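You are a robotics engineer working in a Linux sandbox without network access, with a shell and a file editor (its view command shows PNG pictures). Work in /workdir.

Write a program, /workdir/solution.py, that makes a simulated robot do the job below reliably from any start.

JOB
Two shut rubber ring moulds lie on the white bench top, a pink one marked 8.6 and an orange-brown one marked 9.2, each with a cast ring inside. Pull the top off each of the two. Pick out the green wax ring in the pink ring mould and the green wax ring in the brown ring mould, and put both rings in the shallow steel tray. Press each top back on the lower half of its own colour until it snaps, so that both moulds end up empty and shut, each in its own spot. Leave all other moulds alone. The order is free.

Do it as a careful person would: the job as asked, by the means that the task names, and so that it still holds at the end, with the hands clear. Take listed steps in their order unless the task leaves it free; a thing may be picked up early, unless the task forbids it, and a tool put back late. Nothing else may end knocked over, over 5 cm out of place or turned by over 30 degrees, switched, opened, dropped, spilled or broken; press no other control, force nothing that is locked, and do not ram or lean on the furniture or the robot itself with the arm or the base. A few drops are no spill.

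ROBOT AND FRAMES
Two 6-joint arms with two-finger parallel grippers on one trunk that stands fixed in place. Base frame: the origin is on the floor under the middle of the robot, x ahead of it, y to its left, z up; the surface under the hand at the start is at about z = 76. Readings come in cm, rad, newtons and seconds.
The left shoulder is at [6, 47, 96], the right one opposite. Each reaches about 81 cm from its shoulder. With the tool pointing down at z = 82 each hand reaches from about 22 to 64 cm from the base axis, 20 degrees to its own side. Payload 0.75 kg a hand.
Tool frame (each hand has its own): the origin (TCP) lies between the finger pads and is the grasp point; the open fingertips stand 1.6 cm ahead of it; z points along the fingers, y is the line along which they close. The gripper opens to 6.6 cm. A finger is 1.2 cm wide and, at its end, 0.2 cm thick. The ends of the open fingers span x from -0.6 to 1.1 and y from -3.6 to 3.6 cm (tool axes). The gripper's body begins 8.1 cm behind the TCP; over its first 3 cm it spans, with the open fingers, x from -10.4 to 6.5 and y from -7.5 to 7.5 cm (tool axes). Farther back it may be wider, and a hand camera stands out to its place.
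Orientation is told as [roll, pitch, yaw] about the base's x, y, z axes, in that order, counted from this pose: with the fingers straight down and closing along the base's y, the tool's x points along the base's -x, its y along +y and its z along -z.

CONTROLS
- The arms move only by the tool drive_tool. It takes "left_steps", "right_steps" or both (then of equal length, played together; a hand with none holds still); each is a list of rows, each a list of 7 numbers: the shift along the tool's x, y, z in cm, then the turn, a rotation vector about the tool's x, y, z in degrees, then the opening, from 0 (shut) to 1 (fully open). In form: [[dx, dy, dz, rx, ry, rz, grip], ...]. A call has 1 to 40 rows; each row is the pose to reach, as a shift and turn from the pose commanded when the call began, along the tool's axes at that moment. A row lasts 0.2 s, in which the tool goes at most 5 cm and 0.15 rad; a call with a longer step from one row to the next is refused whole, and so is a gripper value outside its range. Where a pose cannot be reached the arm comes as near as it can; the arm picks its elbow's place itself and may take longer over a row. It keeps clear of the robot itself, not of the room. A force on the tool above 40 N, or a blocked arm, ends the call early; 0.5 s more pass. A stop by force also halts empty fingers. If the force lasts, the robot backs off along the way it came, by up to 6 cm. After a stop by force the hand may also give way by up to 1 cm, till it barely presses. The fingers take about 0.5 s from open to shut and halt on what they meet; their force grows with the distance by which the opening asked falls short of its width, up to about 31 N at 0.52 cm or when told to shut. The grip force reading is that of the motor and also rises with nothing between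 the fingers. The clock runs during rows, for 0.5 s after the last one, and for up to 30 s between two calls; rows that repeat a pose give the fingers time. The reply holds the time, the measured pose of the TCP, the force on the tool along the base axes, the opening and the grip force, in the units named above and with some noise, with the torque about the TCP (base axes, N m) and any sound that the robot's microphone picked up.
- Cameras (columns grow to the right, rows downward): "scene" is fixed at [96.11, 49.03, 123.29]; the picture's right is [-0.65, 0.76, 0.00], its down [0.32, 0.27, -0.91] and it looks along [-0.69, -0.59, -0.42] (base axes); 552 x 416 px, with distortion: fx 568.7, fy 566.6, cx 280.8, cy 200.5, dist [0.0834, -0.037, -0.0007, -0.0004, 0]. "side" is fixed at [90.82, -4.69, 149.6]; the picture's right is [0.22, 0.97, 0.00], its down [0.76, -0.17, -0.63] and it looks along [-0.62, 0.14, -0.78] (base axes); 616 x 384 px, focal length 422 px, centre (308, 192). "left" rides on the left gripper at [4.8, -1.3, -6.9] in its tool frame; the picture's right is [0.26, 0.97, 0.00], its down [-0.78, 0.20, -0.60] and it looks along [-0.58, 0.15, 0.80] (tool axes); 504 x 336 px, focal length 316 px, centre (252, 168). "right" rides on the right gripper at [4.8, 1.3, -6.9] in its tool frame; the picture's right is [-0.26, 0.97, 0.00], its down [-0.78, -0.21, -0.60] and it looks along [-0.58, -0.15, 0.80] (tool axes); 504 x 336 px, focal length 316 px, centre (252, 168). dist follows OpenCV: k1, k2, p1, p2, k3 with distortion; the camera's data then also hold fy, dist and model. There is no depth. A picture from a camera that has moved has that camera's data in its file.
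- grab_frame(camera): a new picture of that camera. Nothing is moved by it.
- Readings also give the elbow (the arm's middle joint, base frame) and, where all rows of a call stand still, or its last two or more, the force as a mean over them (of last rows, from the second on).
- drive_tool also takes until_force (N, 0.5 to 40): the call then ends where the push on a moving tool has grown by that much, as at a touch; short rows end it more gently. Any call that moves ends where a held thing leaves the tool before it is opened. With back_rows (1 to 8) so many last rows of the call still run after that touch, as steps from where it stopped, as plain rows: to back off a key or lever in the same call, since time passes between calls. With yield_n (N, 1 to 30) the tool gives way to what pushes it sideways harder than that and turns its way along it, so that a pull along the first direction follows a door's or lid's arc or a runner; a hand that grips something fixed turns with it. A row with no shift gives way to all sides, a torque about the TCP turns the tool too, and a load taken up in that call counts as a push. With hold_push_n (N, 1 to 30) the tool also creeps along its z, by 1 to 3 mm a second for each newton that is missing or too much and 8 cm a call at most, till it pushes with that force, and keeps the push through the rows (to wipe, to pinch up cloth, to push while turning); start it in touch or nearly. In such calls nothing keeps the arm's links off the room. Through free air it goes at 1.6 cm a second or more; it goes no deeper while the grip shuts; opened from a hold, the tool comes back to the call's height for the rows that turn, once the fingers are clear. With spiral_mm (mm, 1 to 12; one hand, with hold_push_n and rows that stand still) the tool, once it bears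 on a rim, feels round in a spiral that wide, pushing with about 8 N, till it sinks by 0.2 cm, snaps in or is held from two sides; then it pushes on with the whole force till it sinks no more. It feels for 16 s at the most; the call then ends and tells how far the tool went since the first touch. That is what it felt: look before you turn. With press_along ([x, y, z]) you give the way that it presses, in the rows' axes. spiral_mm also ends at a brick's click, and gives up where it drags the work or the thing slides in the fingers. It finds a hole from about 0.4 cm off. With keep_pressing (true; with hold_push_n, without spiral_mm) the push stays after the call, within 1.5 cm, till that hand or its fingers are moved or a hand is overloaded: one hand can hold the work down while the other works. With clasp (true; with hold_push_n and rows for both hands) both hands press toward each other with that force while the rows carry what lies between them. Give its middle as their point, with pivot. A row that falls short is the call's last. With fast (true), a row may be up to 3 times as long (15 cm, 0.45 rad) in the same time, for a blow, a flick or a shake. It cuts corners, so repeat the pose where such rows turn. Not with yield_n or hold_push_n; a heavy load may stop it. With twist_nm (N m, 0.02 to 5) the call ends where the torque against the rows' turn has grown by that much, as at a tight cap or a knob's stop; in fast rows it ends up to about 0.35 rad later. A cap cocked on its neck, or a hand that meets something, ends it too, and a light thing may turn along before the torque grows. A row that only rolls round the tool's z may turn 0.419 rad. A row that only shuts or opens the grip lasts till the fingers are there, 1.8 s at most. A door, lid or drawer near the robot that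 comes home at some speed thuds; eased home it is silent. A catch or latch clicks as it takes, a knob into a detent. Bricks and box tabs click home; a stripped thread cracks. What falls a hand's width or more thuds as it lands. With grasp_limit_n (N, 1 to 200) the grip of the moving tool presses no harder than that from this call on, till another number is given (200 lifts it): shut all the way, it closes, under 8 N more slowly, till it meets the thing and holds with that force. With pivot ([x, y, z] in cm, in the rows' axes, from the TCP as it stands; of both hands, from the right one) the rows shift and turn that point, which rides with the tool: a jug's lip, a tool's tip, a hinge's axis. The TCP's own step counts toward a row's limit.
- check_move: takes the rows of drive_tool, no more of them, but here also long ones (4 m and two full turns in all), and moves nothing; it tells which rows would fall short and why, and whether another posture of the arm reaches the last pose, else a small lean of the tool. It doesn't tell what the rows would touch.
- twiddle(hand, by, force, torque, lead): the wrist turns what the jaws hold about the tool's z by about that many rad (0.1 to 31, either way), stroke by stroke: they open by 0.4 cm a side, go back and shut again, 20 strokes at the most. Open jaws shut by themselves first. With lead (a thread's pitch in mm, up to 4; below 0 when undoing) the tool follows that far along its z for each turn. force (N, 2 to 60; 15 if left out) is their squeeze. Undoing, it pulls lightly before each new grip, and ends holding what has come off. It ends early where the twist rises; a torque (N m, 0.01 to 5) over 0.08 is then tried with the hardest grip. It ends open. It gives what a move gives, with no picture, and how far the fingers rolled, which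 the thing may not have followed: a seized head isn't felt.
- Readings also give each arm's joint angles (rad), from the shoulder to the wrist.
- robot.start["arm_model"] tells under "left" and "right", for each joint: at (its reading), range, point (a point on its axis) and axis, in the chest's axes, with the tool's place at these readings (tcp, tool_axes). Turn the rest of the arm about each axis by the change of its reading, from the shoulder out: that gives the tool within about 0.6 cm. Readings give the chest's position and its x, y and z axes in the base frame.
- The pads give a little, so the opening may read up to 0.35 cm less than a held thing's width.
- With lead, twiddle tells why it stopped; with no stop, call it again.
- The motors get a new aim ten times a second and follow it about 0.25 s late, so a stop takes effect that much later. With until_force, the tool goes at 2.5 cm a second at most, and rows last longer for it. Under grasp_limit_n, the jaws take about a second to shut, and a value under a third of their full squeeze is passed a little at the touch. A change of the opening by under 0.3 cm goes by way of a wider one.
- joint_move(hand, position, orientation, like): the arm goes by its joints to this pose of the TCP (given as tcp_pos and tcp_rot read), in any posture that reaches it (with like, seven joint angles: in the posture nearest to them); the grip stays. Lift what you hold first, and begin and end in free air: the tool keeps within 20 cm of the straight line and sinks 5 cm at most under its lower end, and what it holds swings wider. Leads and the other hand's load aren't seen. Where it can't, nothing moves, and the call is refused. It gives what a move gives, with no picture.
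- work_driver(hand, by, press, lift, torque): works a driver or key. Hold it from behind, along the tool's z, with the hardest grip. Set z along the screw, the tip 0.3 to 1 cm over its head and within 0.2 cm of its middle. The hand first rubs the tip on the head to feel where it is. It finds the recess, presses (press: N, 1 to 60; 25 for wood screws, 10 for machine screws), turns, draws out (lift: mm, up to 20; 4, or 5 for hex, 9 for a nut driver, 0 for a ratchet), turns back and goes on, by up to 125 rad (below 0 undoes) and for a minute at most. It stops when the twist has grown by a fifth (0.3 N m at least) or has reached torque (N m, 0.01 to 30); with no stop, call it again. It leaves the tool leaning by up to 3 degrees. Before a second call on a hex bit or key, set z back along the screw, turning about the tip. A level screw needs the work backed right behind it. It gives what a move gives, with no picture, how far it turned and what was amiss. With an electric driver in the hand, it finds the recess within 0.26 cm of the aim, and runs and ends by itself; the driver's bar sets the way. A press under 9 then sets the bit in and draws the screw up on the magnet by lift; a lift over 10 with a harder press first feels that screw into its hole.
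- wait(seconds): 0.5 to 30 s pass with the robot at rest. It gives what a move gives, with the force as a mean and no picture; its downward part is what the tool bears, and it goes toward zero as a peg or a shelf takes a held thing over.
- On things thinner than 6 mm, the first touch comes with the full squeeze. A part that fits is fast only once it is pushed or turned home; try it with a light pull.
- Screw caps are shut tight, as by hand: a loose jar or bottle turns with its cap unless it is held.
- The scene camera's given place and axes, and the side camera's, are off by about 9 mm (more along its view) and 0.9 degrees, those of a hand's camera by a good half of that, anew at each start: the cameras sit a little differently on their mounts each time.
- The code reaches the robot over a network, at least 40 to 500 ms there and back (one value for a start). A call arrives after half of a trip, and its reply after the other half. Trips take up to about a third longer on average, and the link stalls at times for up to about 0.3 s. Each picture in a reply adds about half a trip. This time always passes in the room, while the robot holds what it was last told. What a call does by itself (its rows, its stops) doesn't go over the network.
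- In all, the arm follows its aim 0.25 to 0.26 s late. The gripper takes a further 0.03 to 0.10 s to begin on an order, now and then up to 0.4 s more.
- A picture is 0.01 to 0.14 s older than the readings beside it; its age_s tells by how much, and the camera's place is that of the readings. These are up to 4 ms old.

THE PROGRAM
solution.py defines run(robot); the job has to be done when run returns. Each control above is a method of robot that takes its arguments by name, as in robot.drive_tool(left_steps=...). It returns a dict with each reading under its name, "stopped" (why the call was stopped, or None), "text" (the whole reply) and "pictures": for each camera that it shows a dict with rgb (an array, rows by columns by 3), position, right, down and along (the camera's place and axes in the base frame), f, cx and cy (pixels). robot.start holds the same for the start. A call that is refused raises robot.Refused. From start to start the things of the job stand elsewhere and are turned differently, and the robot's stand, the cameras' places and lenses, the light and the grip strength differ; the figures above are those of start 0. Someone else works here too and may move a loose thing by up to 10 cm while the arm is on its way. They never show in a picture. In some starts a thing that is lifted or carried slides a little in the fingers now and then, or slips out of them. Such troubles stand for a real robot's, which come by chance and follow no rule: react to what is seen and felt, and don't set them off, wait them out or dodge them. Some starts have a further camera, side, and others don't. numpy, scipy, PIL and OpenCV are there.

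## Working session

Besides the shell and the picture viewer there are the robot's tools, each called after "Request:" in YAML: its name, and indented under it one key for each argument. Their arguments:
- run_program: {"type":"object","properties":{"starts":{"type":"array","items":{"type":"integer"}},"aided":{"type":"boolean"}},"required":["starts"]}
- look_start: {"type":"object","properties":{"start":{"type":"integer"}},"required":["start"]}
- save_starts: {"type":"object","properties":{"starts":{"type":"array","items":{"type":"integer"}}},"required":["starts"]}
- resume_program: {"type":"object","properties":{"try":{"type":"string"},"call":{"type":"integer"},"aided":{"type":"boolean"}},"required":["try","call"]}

Start 0 reads:
time: 0.0
left_tcp_pos: [35.47, 22.19, 106.55]
left_tcp_rot: [0.005, 0.009, 0.0]
left_force: [-0.8, -0.4, -0.9]
left_wrist_torque: [0.0, -0.03, 0.02]
left_opening: 6.6
left_gripper_force: 0.1
left_joint angles: [0.698, 0.094, 0.0, 1.436, 0.002, 1.621, 0.698]
left_elbow: [12.91, 41.33, 125.32]
right_tcp_pos: [34.38, -8.51, 101.28]
right_tcp_rot: [-0.01, 0.007, -0.004]
right_force: [-0.1, -1.0, -0.3]
right_wrist_torque: [-0.01, -0.04, 0.01]
right_opening: 6.6
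right_gripper_force: 0.0
right_joint angles: [0.935, 0.436, 0.0, 1.114, 0.0, 1.604, 0.939]
right_elbow: [16.64, -32.36, 120.62]
chest position: [-0.01, -0.0, 95.99]
chest axes: [[1.0, 0.0, 0.0], [0.0, 1.0, 0.0], [0.0, 0.0, 1.0]]
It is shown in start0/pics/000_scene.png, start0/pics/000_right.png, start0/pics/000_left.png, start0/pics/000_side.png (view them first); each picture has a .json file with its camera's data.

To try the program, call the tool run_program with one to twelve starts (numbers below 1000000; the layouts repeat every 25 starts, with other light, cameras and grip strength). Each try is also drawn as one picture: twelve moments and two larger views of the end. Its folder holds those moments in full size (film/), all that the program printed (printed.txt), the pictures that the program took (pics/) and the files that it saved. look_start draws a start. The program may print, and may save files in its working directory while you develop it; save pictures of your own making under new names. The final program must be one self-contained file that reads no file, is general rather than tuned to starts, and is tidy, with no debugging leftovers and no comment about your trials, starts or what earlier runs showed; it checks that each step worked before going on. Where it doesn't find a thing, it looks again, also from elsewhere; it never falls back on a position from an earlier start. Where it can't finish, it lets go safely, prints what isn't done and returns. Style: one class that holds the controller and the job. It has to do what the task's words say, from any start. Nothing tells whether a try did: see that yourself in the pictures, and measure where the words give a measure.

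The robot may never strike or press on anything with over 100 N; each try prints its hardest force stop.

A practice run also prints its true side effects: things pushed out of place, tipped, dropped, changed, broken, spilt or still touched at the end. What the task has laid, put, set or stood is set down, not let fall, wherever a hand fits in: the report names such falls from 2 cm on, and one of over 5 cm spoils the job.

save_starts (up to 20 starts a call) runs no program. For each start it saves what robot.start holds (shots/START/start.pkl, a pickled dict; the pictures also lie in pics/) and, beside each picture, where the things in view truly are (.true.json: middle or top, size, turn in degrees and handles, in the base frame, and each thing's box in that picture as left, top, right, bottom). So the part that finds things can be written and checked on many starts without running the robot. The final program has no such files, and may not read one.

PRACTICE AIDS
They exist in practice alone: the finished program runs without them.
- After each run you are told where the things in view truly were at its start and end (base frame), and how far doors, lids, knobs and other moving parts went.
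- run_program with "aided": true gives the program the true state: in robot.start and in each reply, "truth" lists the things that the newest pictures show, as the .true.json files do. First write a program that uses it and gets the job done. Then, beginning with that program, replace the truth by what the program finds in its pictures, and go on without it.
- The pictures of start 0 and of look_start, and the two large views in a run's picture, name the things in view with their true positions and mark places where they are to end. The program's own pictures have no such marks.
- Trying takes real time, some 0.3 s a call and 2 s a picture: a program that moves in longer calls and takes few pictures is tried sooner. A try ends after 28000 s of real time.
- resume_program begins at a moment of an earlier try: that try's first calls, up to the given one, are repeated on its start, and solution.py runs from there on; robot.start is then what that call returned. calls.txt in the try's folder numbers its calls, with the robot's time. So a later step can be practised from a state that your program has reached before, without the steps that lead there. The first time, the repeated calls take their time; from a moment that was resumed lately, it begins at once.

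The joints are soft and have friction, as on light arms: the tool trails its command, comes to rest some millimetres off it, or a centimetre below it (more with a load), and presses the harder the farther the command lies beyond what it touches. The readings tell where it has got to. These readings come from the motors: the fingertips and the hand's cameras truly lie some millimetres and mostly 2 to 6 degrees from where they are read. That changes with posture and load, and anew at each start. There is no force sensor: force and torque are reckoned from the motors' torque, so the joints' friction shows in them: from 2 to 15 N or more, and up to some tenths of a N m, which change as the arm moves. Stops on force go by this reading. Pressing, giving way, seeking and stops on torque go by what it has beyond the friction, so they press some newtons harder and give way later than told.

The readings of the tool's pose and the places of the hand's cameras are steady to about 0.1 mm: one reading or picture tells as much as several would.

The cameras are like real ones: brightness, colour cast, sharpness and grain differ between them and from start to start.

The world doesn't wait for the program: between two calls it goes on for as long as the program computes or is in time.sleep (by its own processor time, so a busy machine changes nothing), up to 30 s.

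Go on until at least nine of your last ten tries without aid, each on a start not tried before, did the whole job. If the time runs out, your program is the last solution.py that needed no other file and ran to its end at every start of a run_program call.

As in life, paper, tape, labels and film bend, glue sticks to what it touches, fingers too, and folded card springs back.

```bash
cd /workdir; ls -laR . | head -50; for f in start0/pics/*.json; do echo $f; cat $f; echo; done; nproc; python3 -c "import cv2, scipy, numpy; print(cv2.__version__, scipy.__version__, numpy.__version__)"; pip list 2>/dev/null
```

```text
.:
total 16
drwxr-xr-x  4 agent agent 4096 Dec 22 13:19 .
drwxr-xr-x 22 root  root  4096 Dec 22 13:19 ..
drwxr-xr-x  2 agent agent 4096 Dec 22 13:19 pics
drwxr-xr-x  3 agent agent 4096 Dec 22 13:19 start0

./pics:
total 8
drwxr-xr-x 2 agent agent 4096 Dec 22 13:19 .
drwxr-xr-x 4 agent agent 4096 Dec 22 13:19 ..

./start0:
total 12
drwxr-xr-x 3 agent agent 4096 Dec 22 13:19 .
drwxr-xr-x 4 agent agent 4096 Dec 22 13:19 ..
drwxr-xr-x 2 agent agent 4096 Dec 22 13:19 pics

./start0/pics:
total 1000
drwxr-xr-x 2 agent agent   4096 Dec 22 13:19 .
drwxr-xr-x 3 agent agent   4096 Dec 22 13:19 ..
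-rw-r--r-- 1 agent agent    196 Jan  1  1970 000_left.json
-rw-r--r-- 1 agent agent 198072 Jan  1  1970 000_left.png
-rw-r--r-- 1 agent agent    197 Jan  1  1970 000_right.json
-rw-r--r-- 1 agent agent 203068 Jan  1  1970 000_right.png
-rw-r--r-- 1 agent agent    275 Jan  1  1970 000_scene.json
-rw-r--r-- 1 agent agent 280245 Jan  1  1970 000_scene.png
-rw-r--r-- 1 agent agent    194 Jan  1  1970 000_side.json
-rw-r--r-- 1 agent agent 308227 Jan  1  1970 000_side.png
start0/pics/000_left.json
{"position": [30.78, 20.97, 113.51], "right": [-0.2561, 0.9666, 0.0065], "down": [0.7809, 0.2029, 0.5908], "along": [0.5698, 0.1564, -0.8068], "f": 316.1, "cx": 252.0, "cy": 168.0, "age_s": 0.051}
start0/pics/000_right.json
{"position": [29.73, -7.12, 108.28], "right": [0.2587, 0.9659, -0.0126], "down": [0.7793, -0.2009, 0.5936], "along": [0.5708, -0.1633, -0.8047], "f": 316.1, "cx": 252.0, "cy": 168.0, "age_s": 0.04}
start0/pics/000_scene.json
{"position": [96.11, 49.03, 123.29], "right": [-0.6497, 0.7602, 0.0], "down": [0.3163, 0.2704, -0.9093], "along": [-0.6912, -0.5908, -0.4161], "f": 568.7, "cx": 280.8, "cy": 200.5, "fy": 566.6, "dist": [0.0834, -0.037, -0.0007, -0.0004, 0], "model": "radial", "age_s": 0.038}
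start0/pics/000_side.json
{"position": [90.82, -4.69, 149.6], "right": [0.2238, 0.9746, 0.0], "down": [0.7558, -0.1736, -0.6313], "along": [-0.6153, 0.1413, -0.7755], "f": 422.4, "cx": 308.0, "cy": 192.0, "age_s": 0.067}
2
4.12.0 1.16.1 2.3.5
```

View /workdir/start0/pics/000_scene.png

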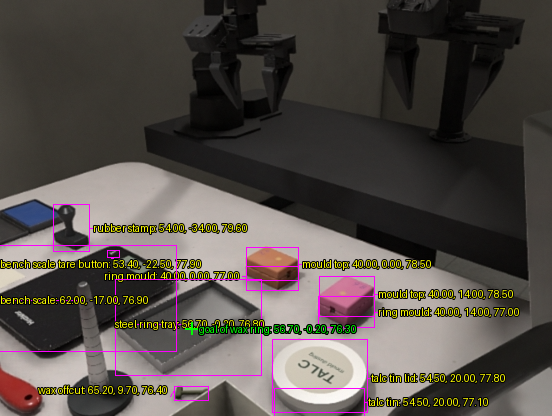

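View /workdir/start0/pics/000_right.png

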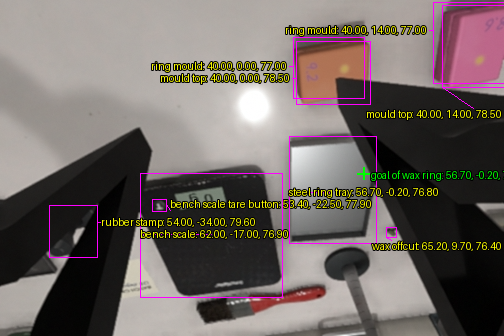

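View /workdir/start0/pics/000_left.png

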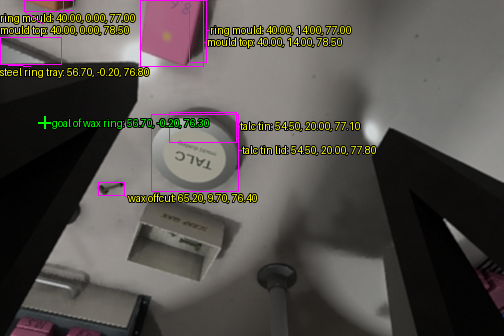

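View /workdir/start0/pics/000_side.png

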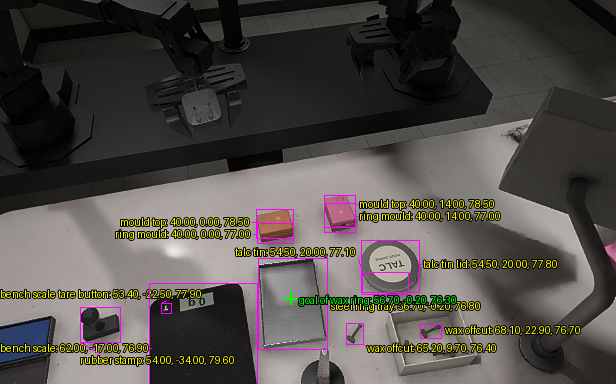

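Request:
save_starts:
  starts: [0,1,2,3,4,5,6,7,8,9,10,11,12]

```text
shots/0: start.pkl, pics/000_scene.true.json, pics/000_right.true.json, pics/000_left.true.json, pics/000_side.true.json
shots/1: start.pkl, pics/000_scene.true.json, pics/000_right.true.json, pics/000_left.true.json, pics/000_side.true.json
shots/2: start.pkl, pics/000_scene.true.json, pics/000_right.true.json, pics/000_left.true.json, pics/000_side.true.json
shots/3: start.pkl, pics/000_scene.true.json, pics/000_right.true.json, pics/000_left.true.json, pics/000_side.true.json
shots/4: start.pkl, pics/000_scene.true.json, pics/000_right.true.json, pics/000_left.true.json, pics/000_side.true.json
shots/5: start.pkl, pics/000_scene.true.json, pics/000_right.true.json, pics/000_left.true.json, pics/000_side.true.json
shots/6: start.pkl, pics/000_scene.true.json, pics/000_right.true.json, pics/000_left.true.json, pics/000_side.true.json
shots/7: start.pkl, pics/000_scene.true.json, pics/000_right.true.json, pics/000_left.true.json, pics/000_side.true.json
shots/8: start.pkl, pics/000_scene.true.json, pics/000_right.true.json, pics/000_left.true.json, pics/000_side.true.json
shots/9: start.pkl, pics/000_scene.true.json, pics/000_right.true.json, pics/000_left.true.json, pics/000_side.true.json
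shots/10: start.pkl, pics/000_scene.true.json, pics/000_right.true.json, pics/000_left.true.json, pics/000_side.true.json
shots/11: start.pkl, pics/000_scene.true.json, pics/000_right.true.json, pics/000_left.true.json, pics/000_side.true.json
shots/12: start.pkl, pics/000_scene.true.json, pics/000_right.true.json, pics/000_left.true.json, pics/000_side.true.json
```

```bash
cd /workdir; ls -R shots/0; for c in scene side left right; do echo $c; python3 -c "
import json
d=json.load(open('shots/0/pics/000_$c.true.json'))
if isinstance(d,dict):
  for k,v in d.items():
    if isinstance(v,list):
      print(k)
      for x in v: print('   ',x)
    else: print(k,v)
else:
  for x in d: print(x)
"; done; python3 -c "
import pickle
d=pickle.load(open('shots/0/start.pkl','rb'))
for k,v in d.items():
  if k=='pictures':
    for c,p in v.items(): print(c,{a:(b if a!='rgb' else b.shape) for a,b in p.items()})
  else: print(k,v)
"
```

```text
shots/0:
pics
start.pkl

shots/0/pics:
000_left.json
000_left.png
000_left.true.json
000_right.json
000_right.png
000_right.true.json
000_scene.json
000_scene.png
000_scene.true.json
000_side.json
000_side.png
000_side.true.json
scene
time_s 0.0
things
    {'name': 'ring mould', 'centre': [40.0, 14.0, 77.0], 'size': [5.0, 6.8, 2.0], 'yaw': -90.0, 'tilt': 0, 'foot_top_z': [76.0, 78.0], 'box': [318, 296, 374, 327]}
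    {'name': 'steel ring tray', 'top': [56.7, -0.2, 76.3], 'size': [15.3, 10.3], 'yaw': 174.0}
    {'name': 'ring mould', 'centre': [40.0, 0.0, 77.0], 'size': [5.0, 6.8, 2.0], 'yaw': 0.0, 'tilt': 0, 'foot_top_z': [76.0, 78.0], 'box': [246, 266, 298, 290]}
    {'name': 'mould top', 'centre': [40.0, 0.0, 78.5], 'size': [5.0, 6.8, 1.6], 'yaw': 0.0, 'tilt': 0, 'foot_top_z': [77.8, 79.3], 'box': [246, 247, 298, 280]}
    {'name': 'mould top', 'centre': [40.0, 14.0, 78.5], 'size': [5.0, 6.8, 1.6], 'yaw': -90.0, 'tilt': 0, 'foot_top_z': [77.8, 79.3], 'box': [319, 276, 374, 316]}
    {'name': 'bench scale tare button', 'centre': [53.4, -22.5, 77.9], 'handles': [[53.4, -22.5, 78.1]], 'moves': 'slides', 'axis': [0.0, 0.0, -1.0], 'now': -0.0, 'shut_open': [0.0, 0.2], 'box': [107, 250, 119, 257]}
    {'name': 'talc tin lid', 'centre': [54.5, 20.0, 77.8], 'size': [11.2, 11.2, 1.1], 'yaw': -90.0, 'tilt': 0, 'foot_top_z': [77.2, 78.3], 'box': [272, 339, 367, 412]}
    {'name': 'steel ring tray', 'centre': [56.7, -0.2, 76.8], 'size': [16.0, 11.0, 1.6], 'yaw': 174.0, 'tilt': 0, 'foot_top_z': [76.0, 77.6], 'box': [115, 279, 261, 375]}
    {'name': 'talc tin', 'centre': [54.5, 20.0, 77.1], 'size': [10.6, 10.6, 2.2], 'yaw': -90.0, 'tilt': 0, 'foot_top_z': [76.0, 78.2], 'box': [274, 388, 364, 417]}
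    {'name': 'bench scale', 'centre': [62.0, -17.0, 76.9], 'size': [17.0, 22.0, 1.8], 'yaw': -90.0, 'tilt': 0, 'foot_top_z': [76.0, 77.8], 'box': [-11, 245, 176, 351]}
    {'name': 'rubber stamp', 'centre': [54.0, -34.0, 79.6], 'size': [5.8, 3.0, 7.2], 'yaw': -84.0, 'tilt': 0, 'foot_top_z': [76.0, 83.2], 'box': [53, 204, 89, 251]}
    {'name': 'wax offcut', 'centre': [65.2, 9.7, 76.4], 'size': [3.6, 1.6, 0.8], 'yaw': -50.0, 'tilt': 1, 'foot_top_z': [76.0, 76.8], 'box': [174, 386, 208, 400]}
    {'name': 'wax offcut', 'centre': [68.1, 22.9, 76.7], 'size': [3.6, 1.6, 0.8], 'yaw': -80.0, 'tilt': 1, 'foot_top_z': [76.3, 77.1]}
side
time_s 0.0
things
    {'name': 'ring mould', 'centre': [40.0, 14.0, 77.0], 'size': [5.0, 6.8, 2.0], 'yaw': -90.0, 'tilt': 0, 'foot_top_z': [76.0, 78.0], 'box': [324, 203, 355, 232]}
    {'name': 'steel ring tray', 'top': [56.7, -0.2, 76.3], 'size': [15.3, 10.3], 'yaw': 174.0}
    {'name': 'ring mould', 'centre': [40.0, 0.0, 77.0], 'size': [5.0, 6.8, 2.0], 'yaw': 0.0, 'tilt': 0, 'foot_top_z': [76.0, 78.0], 'box': [257, 223, 293, 243]}
    {'name': 'mould top', 'centre': [40.0, 0.0, 78.5], 'size': [5.0, 6.8, 1.6], 'yaw': 0.0, 'tilt': 0, 'foot_top_z': [77.8, 79.3], 'box': [256, 209, 293, 238]}
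    {'name': 'mould top', 'centre': [40.0, 14.0, 78.5], 'size': [5.0, 6.8, 1.6], 'yaw': -90.0, 'tilt': 0, 'foot_top_z': [77.8, 79.3], 'box': [324, 195, 355, 227]}
    {'name': 'bench scale tare button', 'centre': [53.4, -22.5, 77.9], 'handles': [[53.4, -22.5, 78.1]], 'moves': 'slides', 'axis': [0.0, 0.0, -1.0], 'now': -0.0, 'shut_open': [0.0, 0.2], 'box': [161, 303, 171, 313]}
    {'name': 'talc tin lid', 'centre': [54.5, 20.0, 77.8], 'size': [11.2, 11.2, 1.1], 'yaw': -90.0, 'tilt': 0, 'foot_top_z': [77.2, 78.3], 'box': [361, 240, 419, 292]}
    {'name': 'steel ring tray', 'centre': [56.7, -0.2, 76.8], 'size': [16.0, 11.0, 1.6], 'yaw': 174.0, 'tilt': 0, 'foot_top_z': [76.0, 77.6], 'box': [258, 258, 327, 349]}
    {'name': 'talc tin', 'centre': [54.5, 20.0, 77.1], 'size': [10.6, 10.6, 2.2], 'yaw': -90.0, 'tilt': 0, 'foot_top_z': [76.0, 78.2], 'box': [362, 272, 408, 294]}
    {'name': 'bench scale', 'centre': [62.0, -17.0, 76.9], 'size': [17.0, 22.0, 1.8], 'yaw': -90.0, 'tilt': 0, 'foot_top_z': [76.0, 77.8], 'box': [149, 283, 257, 384]}
    {'name': 'rubber stamp', 'centre': [54.0, -34.0, 79.6], 'size': [5.8, 3.0, 7.2], 'yaw': -84.0, 'tilt': 0, 'foot_top_z': [76.0, 83.2], 'box': [80, 307, 120, 342]}
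    {'name': 'wax offcut', 'centre': [65.2, 9.7, 76.4], 'size': [3.6, 1.6, 0.8], 'yaw': -50.0, 'tilt': 1, 'foot_top_z': [76.0, 76.8], 'box': [346, 323, 363, 344]}
    {'name': 'wax offcut', 'centre': [68.1, 22.9, 76.7], 'size': [3.6, 1.6, 0.8], 'yaw': -80.0, 'tilt': 1, 'foot_top_z': [76.3, 77.1], 'box': [420, 324, 441, 338]}
left
time_s 0.0
things
    {'name': 'ring mould', 'centre': [40.0, 14.0, 77.0], 'size': [5.0, 6.8, 2.0], 'yaw': -90.0, 'tilt': 0, 'foot_top_z': [76.0, 78.0], 'box': [189, 0, 206, 62]}
    {'name': 'steel ring tray', 'top': [56.7, -0.2, 76.3], 'size': [15.3, 10.3], 'yaw': 174.0}
    {'name': 'ring mould', 'centre': [40.0, 0.0, 77.0], 'size': [5.0, 6.8, 2.0], 'yaw': 0.0, 'tilt': 0, 'foot_top_z': [76.0, 78.0], 'box': [63, 0, 73, 10]}
    {'name': 'mould top', 'centre': [40.0, 0.0, 78.5], 'size': [5.0, 6.8, 1.6], 'yaw': 0.0, 'tilt': 0, 'foot_top_z': [77.8, 79.3], 'box': [24, 0, 63, 11]}
    {'name': 'mould top', 'centre': [40.0, 14.0, 78.5], 'size': [5.0, 6.8, 1.6], 'yaw': -90.0, 'tilt': 0, 'foot_top_z': [77.8, 79.3], 'box': [140, 0, 203, 66]}
    {'name': 'bench scale tare button', 'centre': [53.4, -22.5, 77.9], 'handles': [[53.4, -22.5, 78.1]], 'moves': 'slides', 'axis': [0.0, 0.0, -1.0], 'now': -0.0, 'shut_open': [0.0, 0.2]}
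    {'name': 'talc tin lid', 'centre': [54.5, 20.0, 77.8], 'size': [11.2, 11.2, 1.1], 'yaw': -90.0, 'tilt': 0, 'foot_top_z': [77.2, 78.3], 'box': [151, 114, 238, 191]}
    {'name': 'steel ring tray', 'centre': [56.7, -0.2, 76.8], 'size': [16.0, 11.0, 1.6], 'yaw': 174.0, 'tilt': 0, 'foot_top_z': [76.0, 77.6], 'box': [0, 37, 61, 64]}
    {'name': 'talc tin', 'centre': [54.5, 20.0, 77.1], 'size': [10.6, 10.6, 2.2], 'yaw': -90.0, 'tilt': 0, 'foot_top_z': [76.0, 78.2], 'box': [169, 112, 236, 142]}
    {'name': 'bench scale', 'centre': [62.0, -17.0, 76.9], 'size': [17.0, 22.0, 1.8], 'yaw': -90.0, 'tilt': 0, 'foot_top_z': [76.0, 77.8]}
    {'name': 'rubber stamp', 'centre': [54.0, -34.0, 79.6], 'size': [5.8, 3.0, 7.2], 'yaw': -84.0, 'tilt': 0, 'foot_top_z': [76.0, 83.2]}
    {'name': 'wax offcut', 'centre': [65.2, 9.7, 76.4], 'size': [3.6, 1.6, 0.8], 'yaw': -50.0, 'tilt': 1, 'foot_top_z': [76.0, 76.8], 'box': [98, 182, 124, 195]}
    {'name': 'wax offcut', 'centre': [68.1, 22.9, 76.7], 'size': [3.6, 1.6, 0.8], 'yaw': -80.0, 'tilt': 1, 'foot_top_z': [76.3, 77.1]}
right
time_s 0.0
things
    {'name': 'ring mould', 'centre': [40.0, 14.0, 77.0], 'size': [5.0, 6.8, 2.0], 'yaw': -90.0, 'tilt': 0, 'foot_top_z': [76.0, 78.0], 'box': [433, 2, 504, 83]}
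    {'name': 'steel ring tray', 'top': [56.7, -0.2, 76.3], 'size': [15.3, 10.3], 'yaw': 174.0}
    {'name': 'ring mould', 'centre': [40.0, 0.0, 77.0], 'size': [5.0, 6.8, 2.0], 'yaw': 0.0, 'tilt': 0, 'foot_top_z': [76.0, 78.0], 'box': [293, 37, 364, 98]}
    {'name': 'mould top', 'centre': [40.0, 0.0, 78.5], 'size': [5.0, 6.8, 1.6], 'yaw': 0.0, 'tilt': 0, 'foot_top_z': [77.8, 79.3], 'box': [296, 41, 370, 104]}
    {'name': 'mould top', 'centre': [40.0, 14.0, 78.5], 'size': [5.0, 6.8, 1.6], 'yaw': -90.0, 'tilt': 0, 'foot_top_z': [77.8, 79.3], 'box': [442, 5, 504, 87]}
    {'name': 'bench scale tare button', 'centre': [53.4, -22.5, 77.9], 'handles': [[53.4, -22.5, 78.1]], 'moves': 'slides', 'axis': [0.0, 0.0, -1.0], 'now': -0.0, 'shut_open': [0.0, 0.2], 'box': [152, 199, 166, 211]}
    {'name': 'talc tin lid', 'centre': [54.5, 20.0, 77.8], 'size': [11.2, 11.2, 1.1], 'yaw': -90.0, 'tilt': 0, 'foot_top_z': [77.2, 78.3]}
    {'name': 'steel ring tray', 'centre': [56.7, -0.2, 76.8], 'size': [16.0, 11.0, 1.6], 'yaw': 174.0, 'tilt': 0, 'foot_top_z': [76.0, 77.6], 'box': [289, 136, 376, 243]}
    {'name': 'talc tin', 'centre': [54.5, 20.0, 77.1], 'size': [10.6, 10.6, 2.2], 'yaw': -90.0, 'tilt': 0, 'foot_top_z': [76.0, 78.2]}
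    {'name': 'bench scale', 'centre': [62.0, -17.0, 76.9], 'size': [17.0, 22.0, 1.8], 'yaw': -90.0, 'tilt': 0, 'foot_top_z': [76.0, 77.8], 'box': [140, 173, 282, 297]}
    {'name': 'rubber stamp', 'centre': [54.0, -34.0, 79.6], 'size': [5.8, 3.0, 7.2], 'yaw': -84.0, 'tilt': 0, 'foot_top_z': [76.0, 83.2], 'box': [49, 205, 97, 257]}
    {'name': 'wax offcut', 'centre': [65.2, 9.7, 76.4], 'size': [3.6, 1.6, 0.8], 'yaw': -50.0, 'tilt': 1, 'foot_top_z': [76.0, 76.8], 'box': [386, 227, 396, 237]}
    {'name': 'wax offcut', 'centre': [68.1, 22.9, 76.7], 'size': [3.6, 1.6, 0.8], 'yaw': -80.0, 'tilt': 1, 'foot_top_z': [76.3, 77.1]}
stopped None
text time: 0.0
left_tcp_pos: [35.47, 22.19, 106.55]
left_tcp_rot: [0.005, 0.009, 0.0]
left_force: [-0.8, -0.4, -0.9]
left_wrist_torque: [0.0, -0.03, 0.02]
left_opening: 6.6
left_gripper_force: 0.1
left_joint angles: [0.698, 0.094, 0.0, 1.436, 0.002, 1.621, 0.698]
left_elbow: [12.91, 41.33, 125.32]
right_tcp_pos: [34.38, -8.51, 101.28]
right_tcp_rot: [-0.01, 0.007, -0.004]
right_force: [-0.1, -1.0, -0.3]
right_wrist_torque: [-0.01, -0.04, 0.01]
right_opening: 6.6
right_gripper_force: 0.0
right_joint angles: [0.935, 0.436, 0.0, 1.114, 0.0, 1.604, 0.939]
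right_elbow: [16.64, -32.36, 120.62]
chest position: [-0.01, -0.0, 95.99]
chest axes: [[1.0, 0.0, 0.0], [0.0, 1.0, 0.0], [0.0, 0.0, 1.0]]
time 0.0
left_tcp_pos [35.47, 22.19, 106.55]
left_tcp_rot [0.005, 0.009, 0.0]
left_force [-0.8, -0.4, -0.9]
left_wrist_torque [0.0, -0.03, 0.02]
left_opening 6.6
left_gripper_force 0.1
left_joint angles [0.698, 0.094, 0.0, 1.436, 0.002, 1.621, 0.698]
left_elbow [12.91, 41.33, 125.32]
right_tcp_pos [34.38, -8.51, 101.28]
right_tcp_rot [-0.01, 0.007, -0.004]
right_force [-0.1, -1.0, -0.3]
right_wrist_torque [-0.01, -0.04, 0.01]
right_opening 6.6
right_gripper_force 0.0
right_joint angles [0.935, 0.436, 0.0, 1.114, 0.0, 1.604, 0.939]
right_elbow [16.64, -32.36, 120.62]
chest position [-0.01, -0.0, 95.99]
chest axes [[1.0, 0.0, 0.0], [0.0, 1.0, 0.0], [0.0, 0.0, 1.0]]
scene {'position': array([ 96.11,  49.03, 123.29]), 'right': array([-0.6497,  0.7602,  0.    ]), 'down': array([ 0.3163,  0.2704, -0.9093]), 'along': array([-0.6912, -0.5908, -0.4161]), 'f': 568.7, 'cx': 280.8, 'cy': 200.5, 'fy': 566.6, 'dist': array([ 0.0834, -0.037 , -0.0007, -0.0004,  0.    ]), 'model': 'radial', 'age_s': 0.038, 'rgb': (416, 552, 3)}
right {'position': array([ 29.73,  -7.12, 108.28]), 'right': array([ 0.2587,  0.9659, -0.0126]), 'down': array([ 0.7793, -0.2009,  0.5936]), 'along': array([ 0.5708, -0.1633, -0.8047]), 'f': 316.1, 'cx': 252.0, 'cy': 168.0, 'age_s': 0.04, 'rgb': (336, 504, 3)}
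left {'position': array([ 30.78,  20.97, 113.51]), 'right': array([-0.2561,  0.9666,  0.0065]), 'down': array([0.7809, 0.2029, 0.5908]), 'along': array([ 0.5698,  0.1564, -0.8068]), 'f': 316.1, 'cx': 252.0, 'cy': 168.0, 'age_s': 0.051, 'rgb': (336, 504, 3)}
side {'position': array([ 90.82,  -4.69, 149.6 ]), 'right': array([0.2238, 0.9746, 0.    ]), 'down': array([ 0.7558, -0.1736, -0.6313]), 'along': array([-0.6153,  0.1413, -0.7755]), 'f': 422.4, 'cx': 308.0, 'cy': 192.0, 'age_s': 0.067, 'rgb': (384, 616, 3)}
arm_model {'left': {'at': [0.69866, 0.09425, 0.0, 1.43588, 0.00209, 1.62228, 0.69743], 'range': [[-3.05433, 3.05433], [-1.81514, 1.22173], [0.0, 0.0], [0.03491, 3.10669], [-3.05433, 3.05433], [-1.8326, 2.19911], [-3.05433, 3.05433]], 'point': [[6.0, 47.0, -4.81], [6.0, 47.0, 0.0], [6.0, 47.0, 0.0], [12.7, 41.37, 29.31], [28.0, 28.52, 30.12], [35.66, 22.09, 30.52], [35.55, 22.15, 20.05]], 'axis': [[0.0, 0.0, -1.0], [0.6432, 0.7657, 0.0], [0.0, 0.0, 0.0], [0.6432, 0.7657, 0.0], [-0.7651, 0.6426, -0.0406], [0.6432, 0.7657, -0.0021], [0.0096, -0.0054, 0.9999]], 'slides': [False, False, False, False, False, False, False], 'tcp': [35.47, 22.2, 10.55], 'tool_axes': [[-1.0, 0.0005, 0.0088], [0.0006, 1.0, 0.0053], [-0.0088, 0.0054, -0.9999]]}, 'right': {'at': [0.9355, 0.43668, 0.0, 1.11387, 0.00017, 1.60378, 0.93829], 'range': [[-3.05433, 3.05433], [-1.81514, 1.22173], [0.0, 0.0], [0.03491, 3.10669], [-3.05433, 3.05433], [-1.8326, 2.19911], [-3.05433, 3.05433]], 'point': [[6.0, -47.0, -4.8], [6.0, -47.0, 0.0], [6.0, -47.0, 0.0], [16.73, -32.44, 24.67], [28.6, -16.35, 25.07], [34.53, -8.3, 25.27], [34.45, -8.41, 14.79]], 'axis': [[0.0, 0.0, 1.0], [-0.8049, 0.5934, 0.0], [0.0, 0.0, 0.0], [-0.8049, 0.5934, 0.0], [0.5933, 0.8047, 0.0201], [-0.8049, 0.5934, 0.0002], [-0.0079, -0.0103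, -0.9999]], 'slides': [False, False, False, False, False, False, False], 'tcp': [34.38, -8.51, 5.3], 'tool_axes': [[-1.0, 0.0037, 0.007], [0.0036, 0.9999, -0.0103], [-0.0071, -0.0103, -0.9999]]}}
```

Request:
save_starts:
  starts: [13,14,15,16,17,18,19,20,21,22,23,24]

```text
shots/13: start.pkl, pics/000_scene.true.json, pics/000_right.true.json, pics/000_left.true.json, pics/000_side.true.json
shots/14: start.pkl, pics/000_scene.true.json, pics/000_right.true.json, pics/000_left.true.json, pics/000_side.true.json
shots/15: start.pkl, pics/000_scene.true.json, pics/000_right.true.json, pics/000_left.true.json, pics/000_side.true.json
shots/16: start.pkl, pics/000_scene.true.json, pics/000_right.true.json, pics/000_left.true.json, pics/000_side.true.json
shots/17: start.pkl, pics/000_scene.true.json, pics/000_right.true.json, pics/000_left.true.json, pics/000_side.true.json
shots/18: start.pkl, pics/000_scene.true.json, pics/000_right.true.json, pics/000_left.true.json, pics/000_side.true.json
shots/19: start.pkl, pics/000_scene.true.json, pics/000_right.true.json, pics/000_left.true.json, pics/000_side.true.json
shots/20: start.pkl, pics/000_scene.true.json, pics/000_right.true.json, pics/000_left.true.json, pics/000_side.true.json
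shots/21: start.pkl, pics/000_scene.true.json, pics/000_right.true.json, pics/000_left.true.json, pics/000_side.true.json
shots/22: start.pkl, pics/000_scene.true.json, pics/000_right.true.json, pics/000_left.true.json, pics/000_side.true.json
shots/23: start.pkl, pics/000_scene.true.json, pics/000_right.true.json, pics/000_left.true.json, pics/000_side.true.json
shots/24: start.pkl, pics/000_scene.true.json, pics/000_right.true.json, pics/000_left.true.json, pics/000_side.true.json
```

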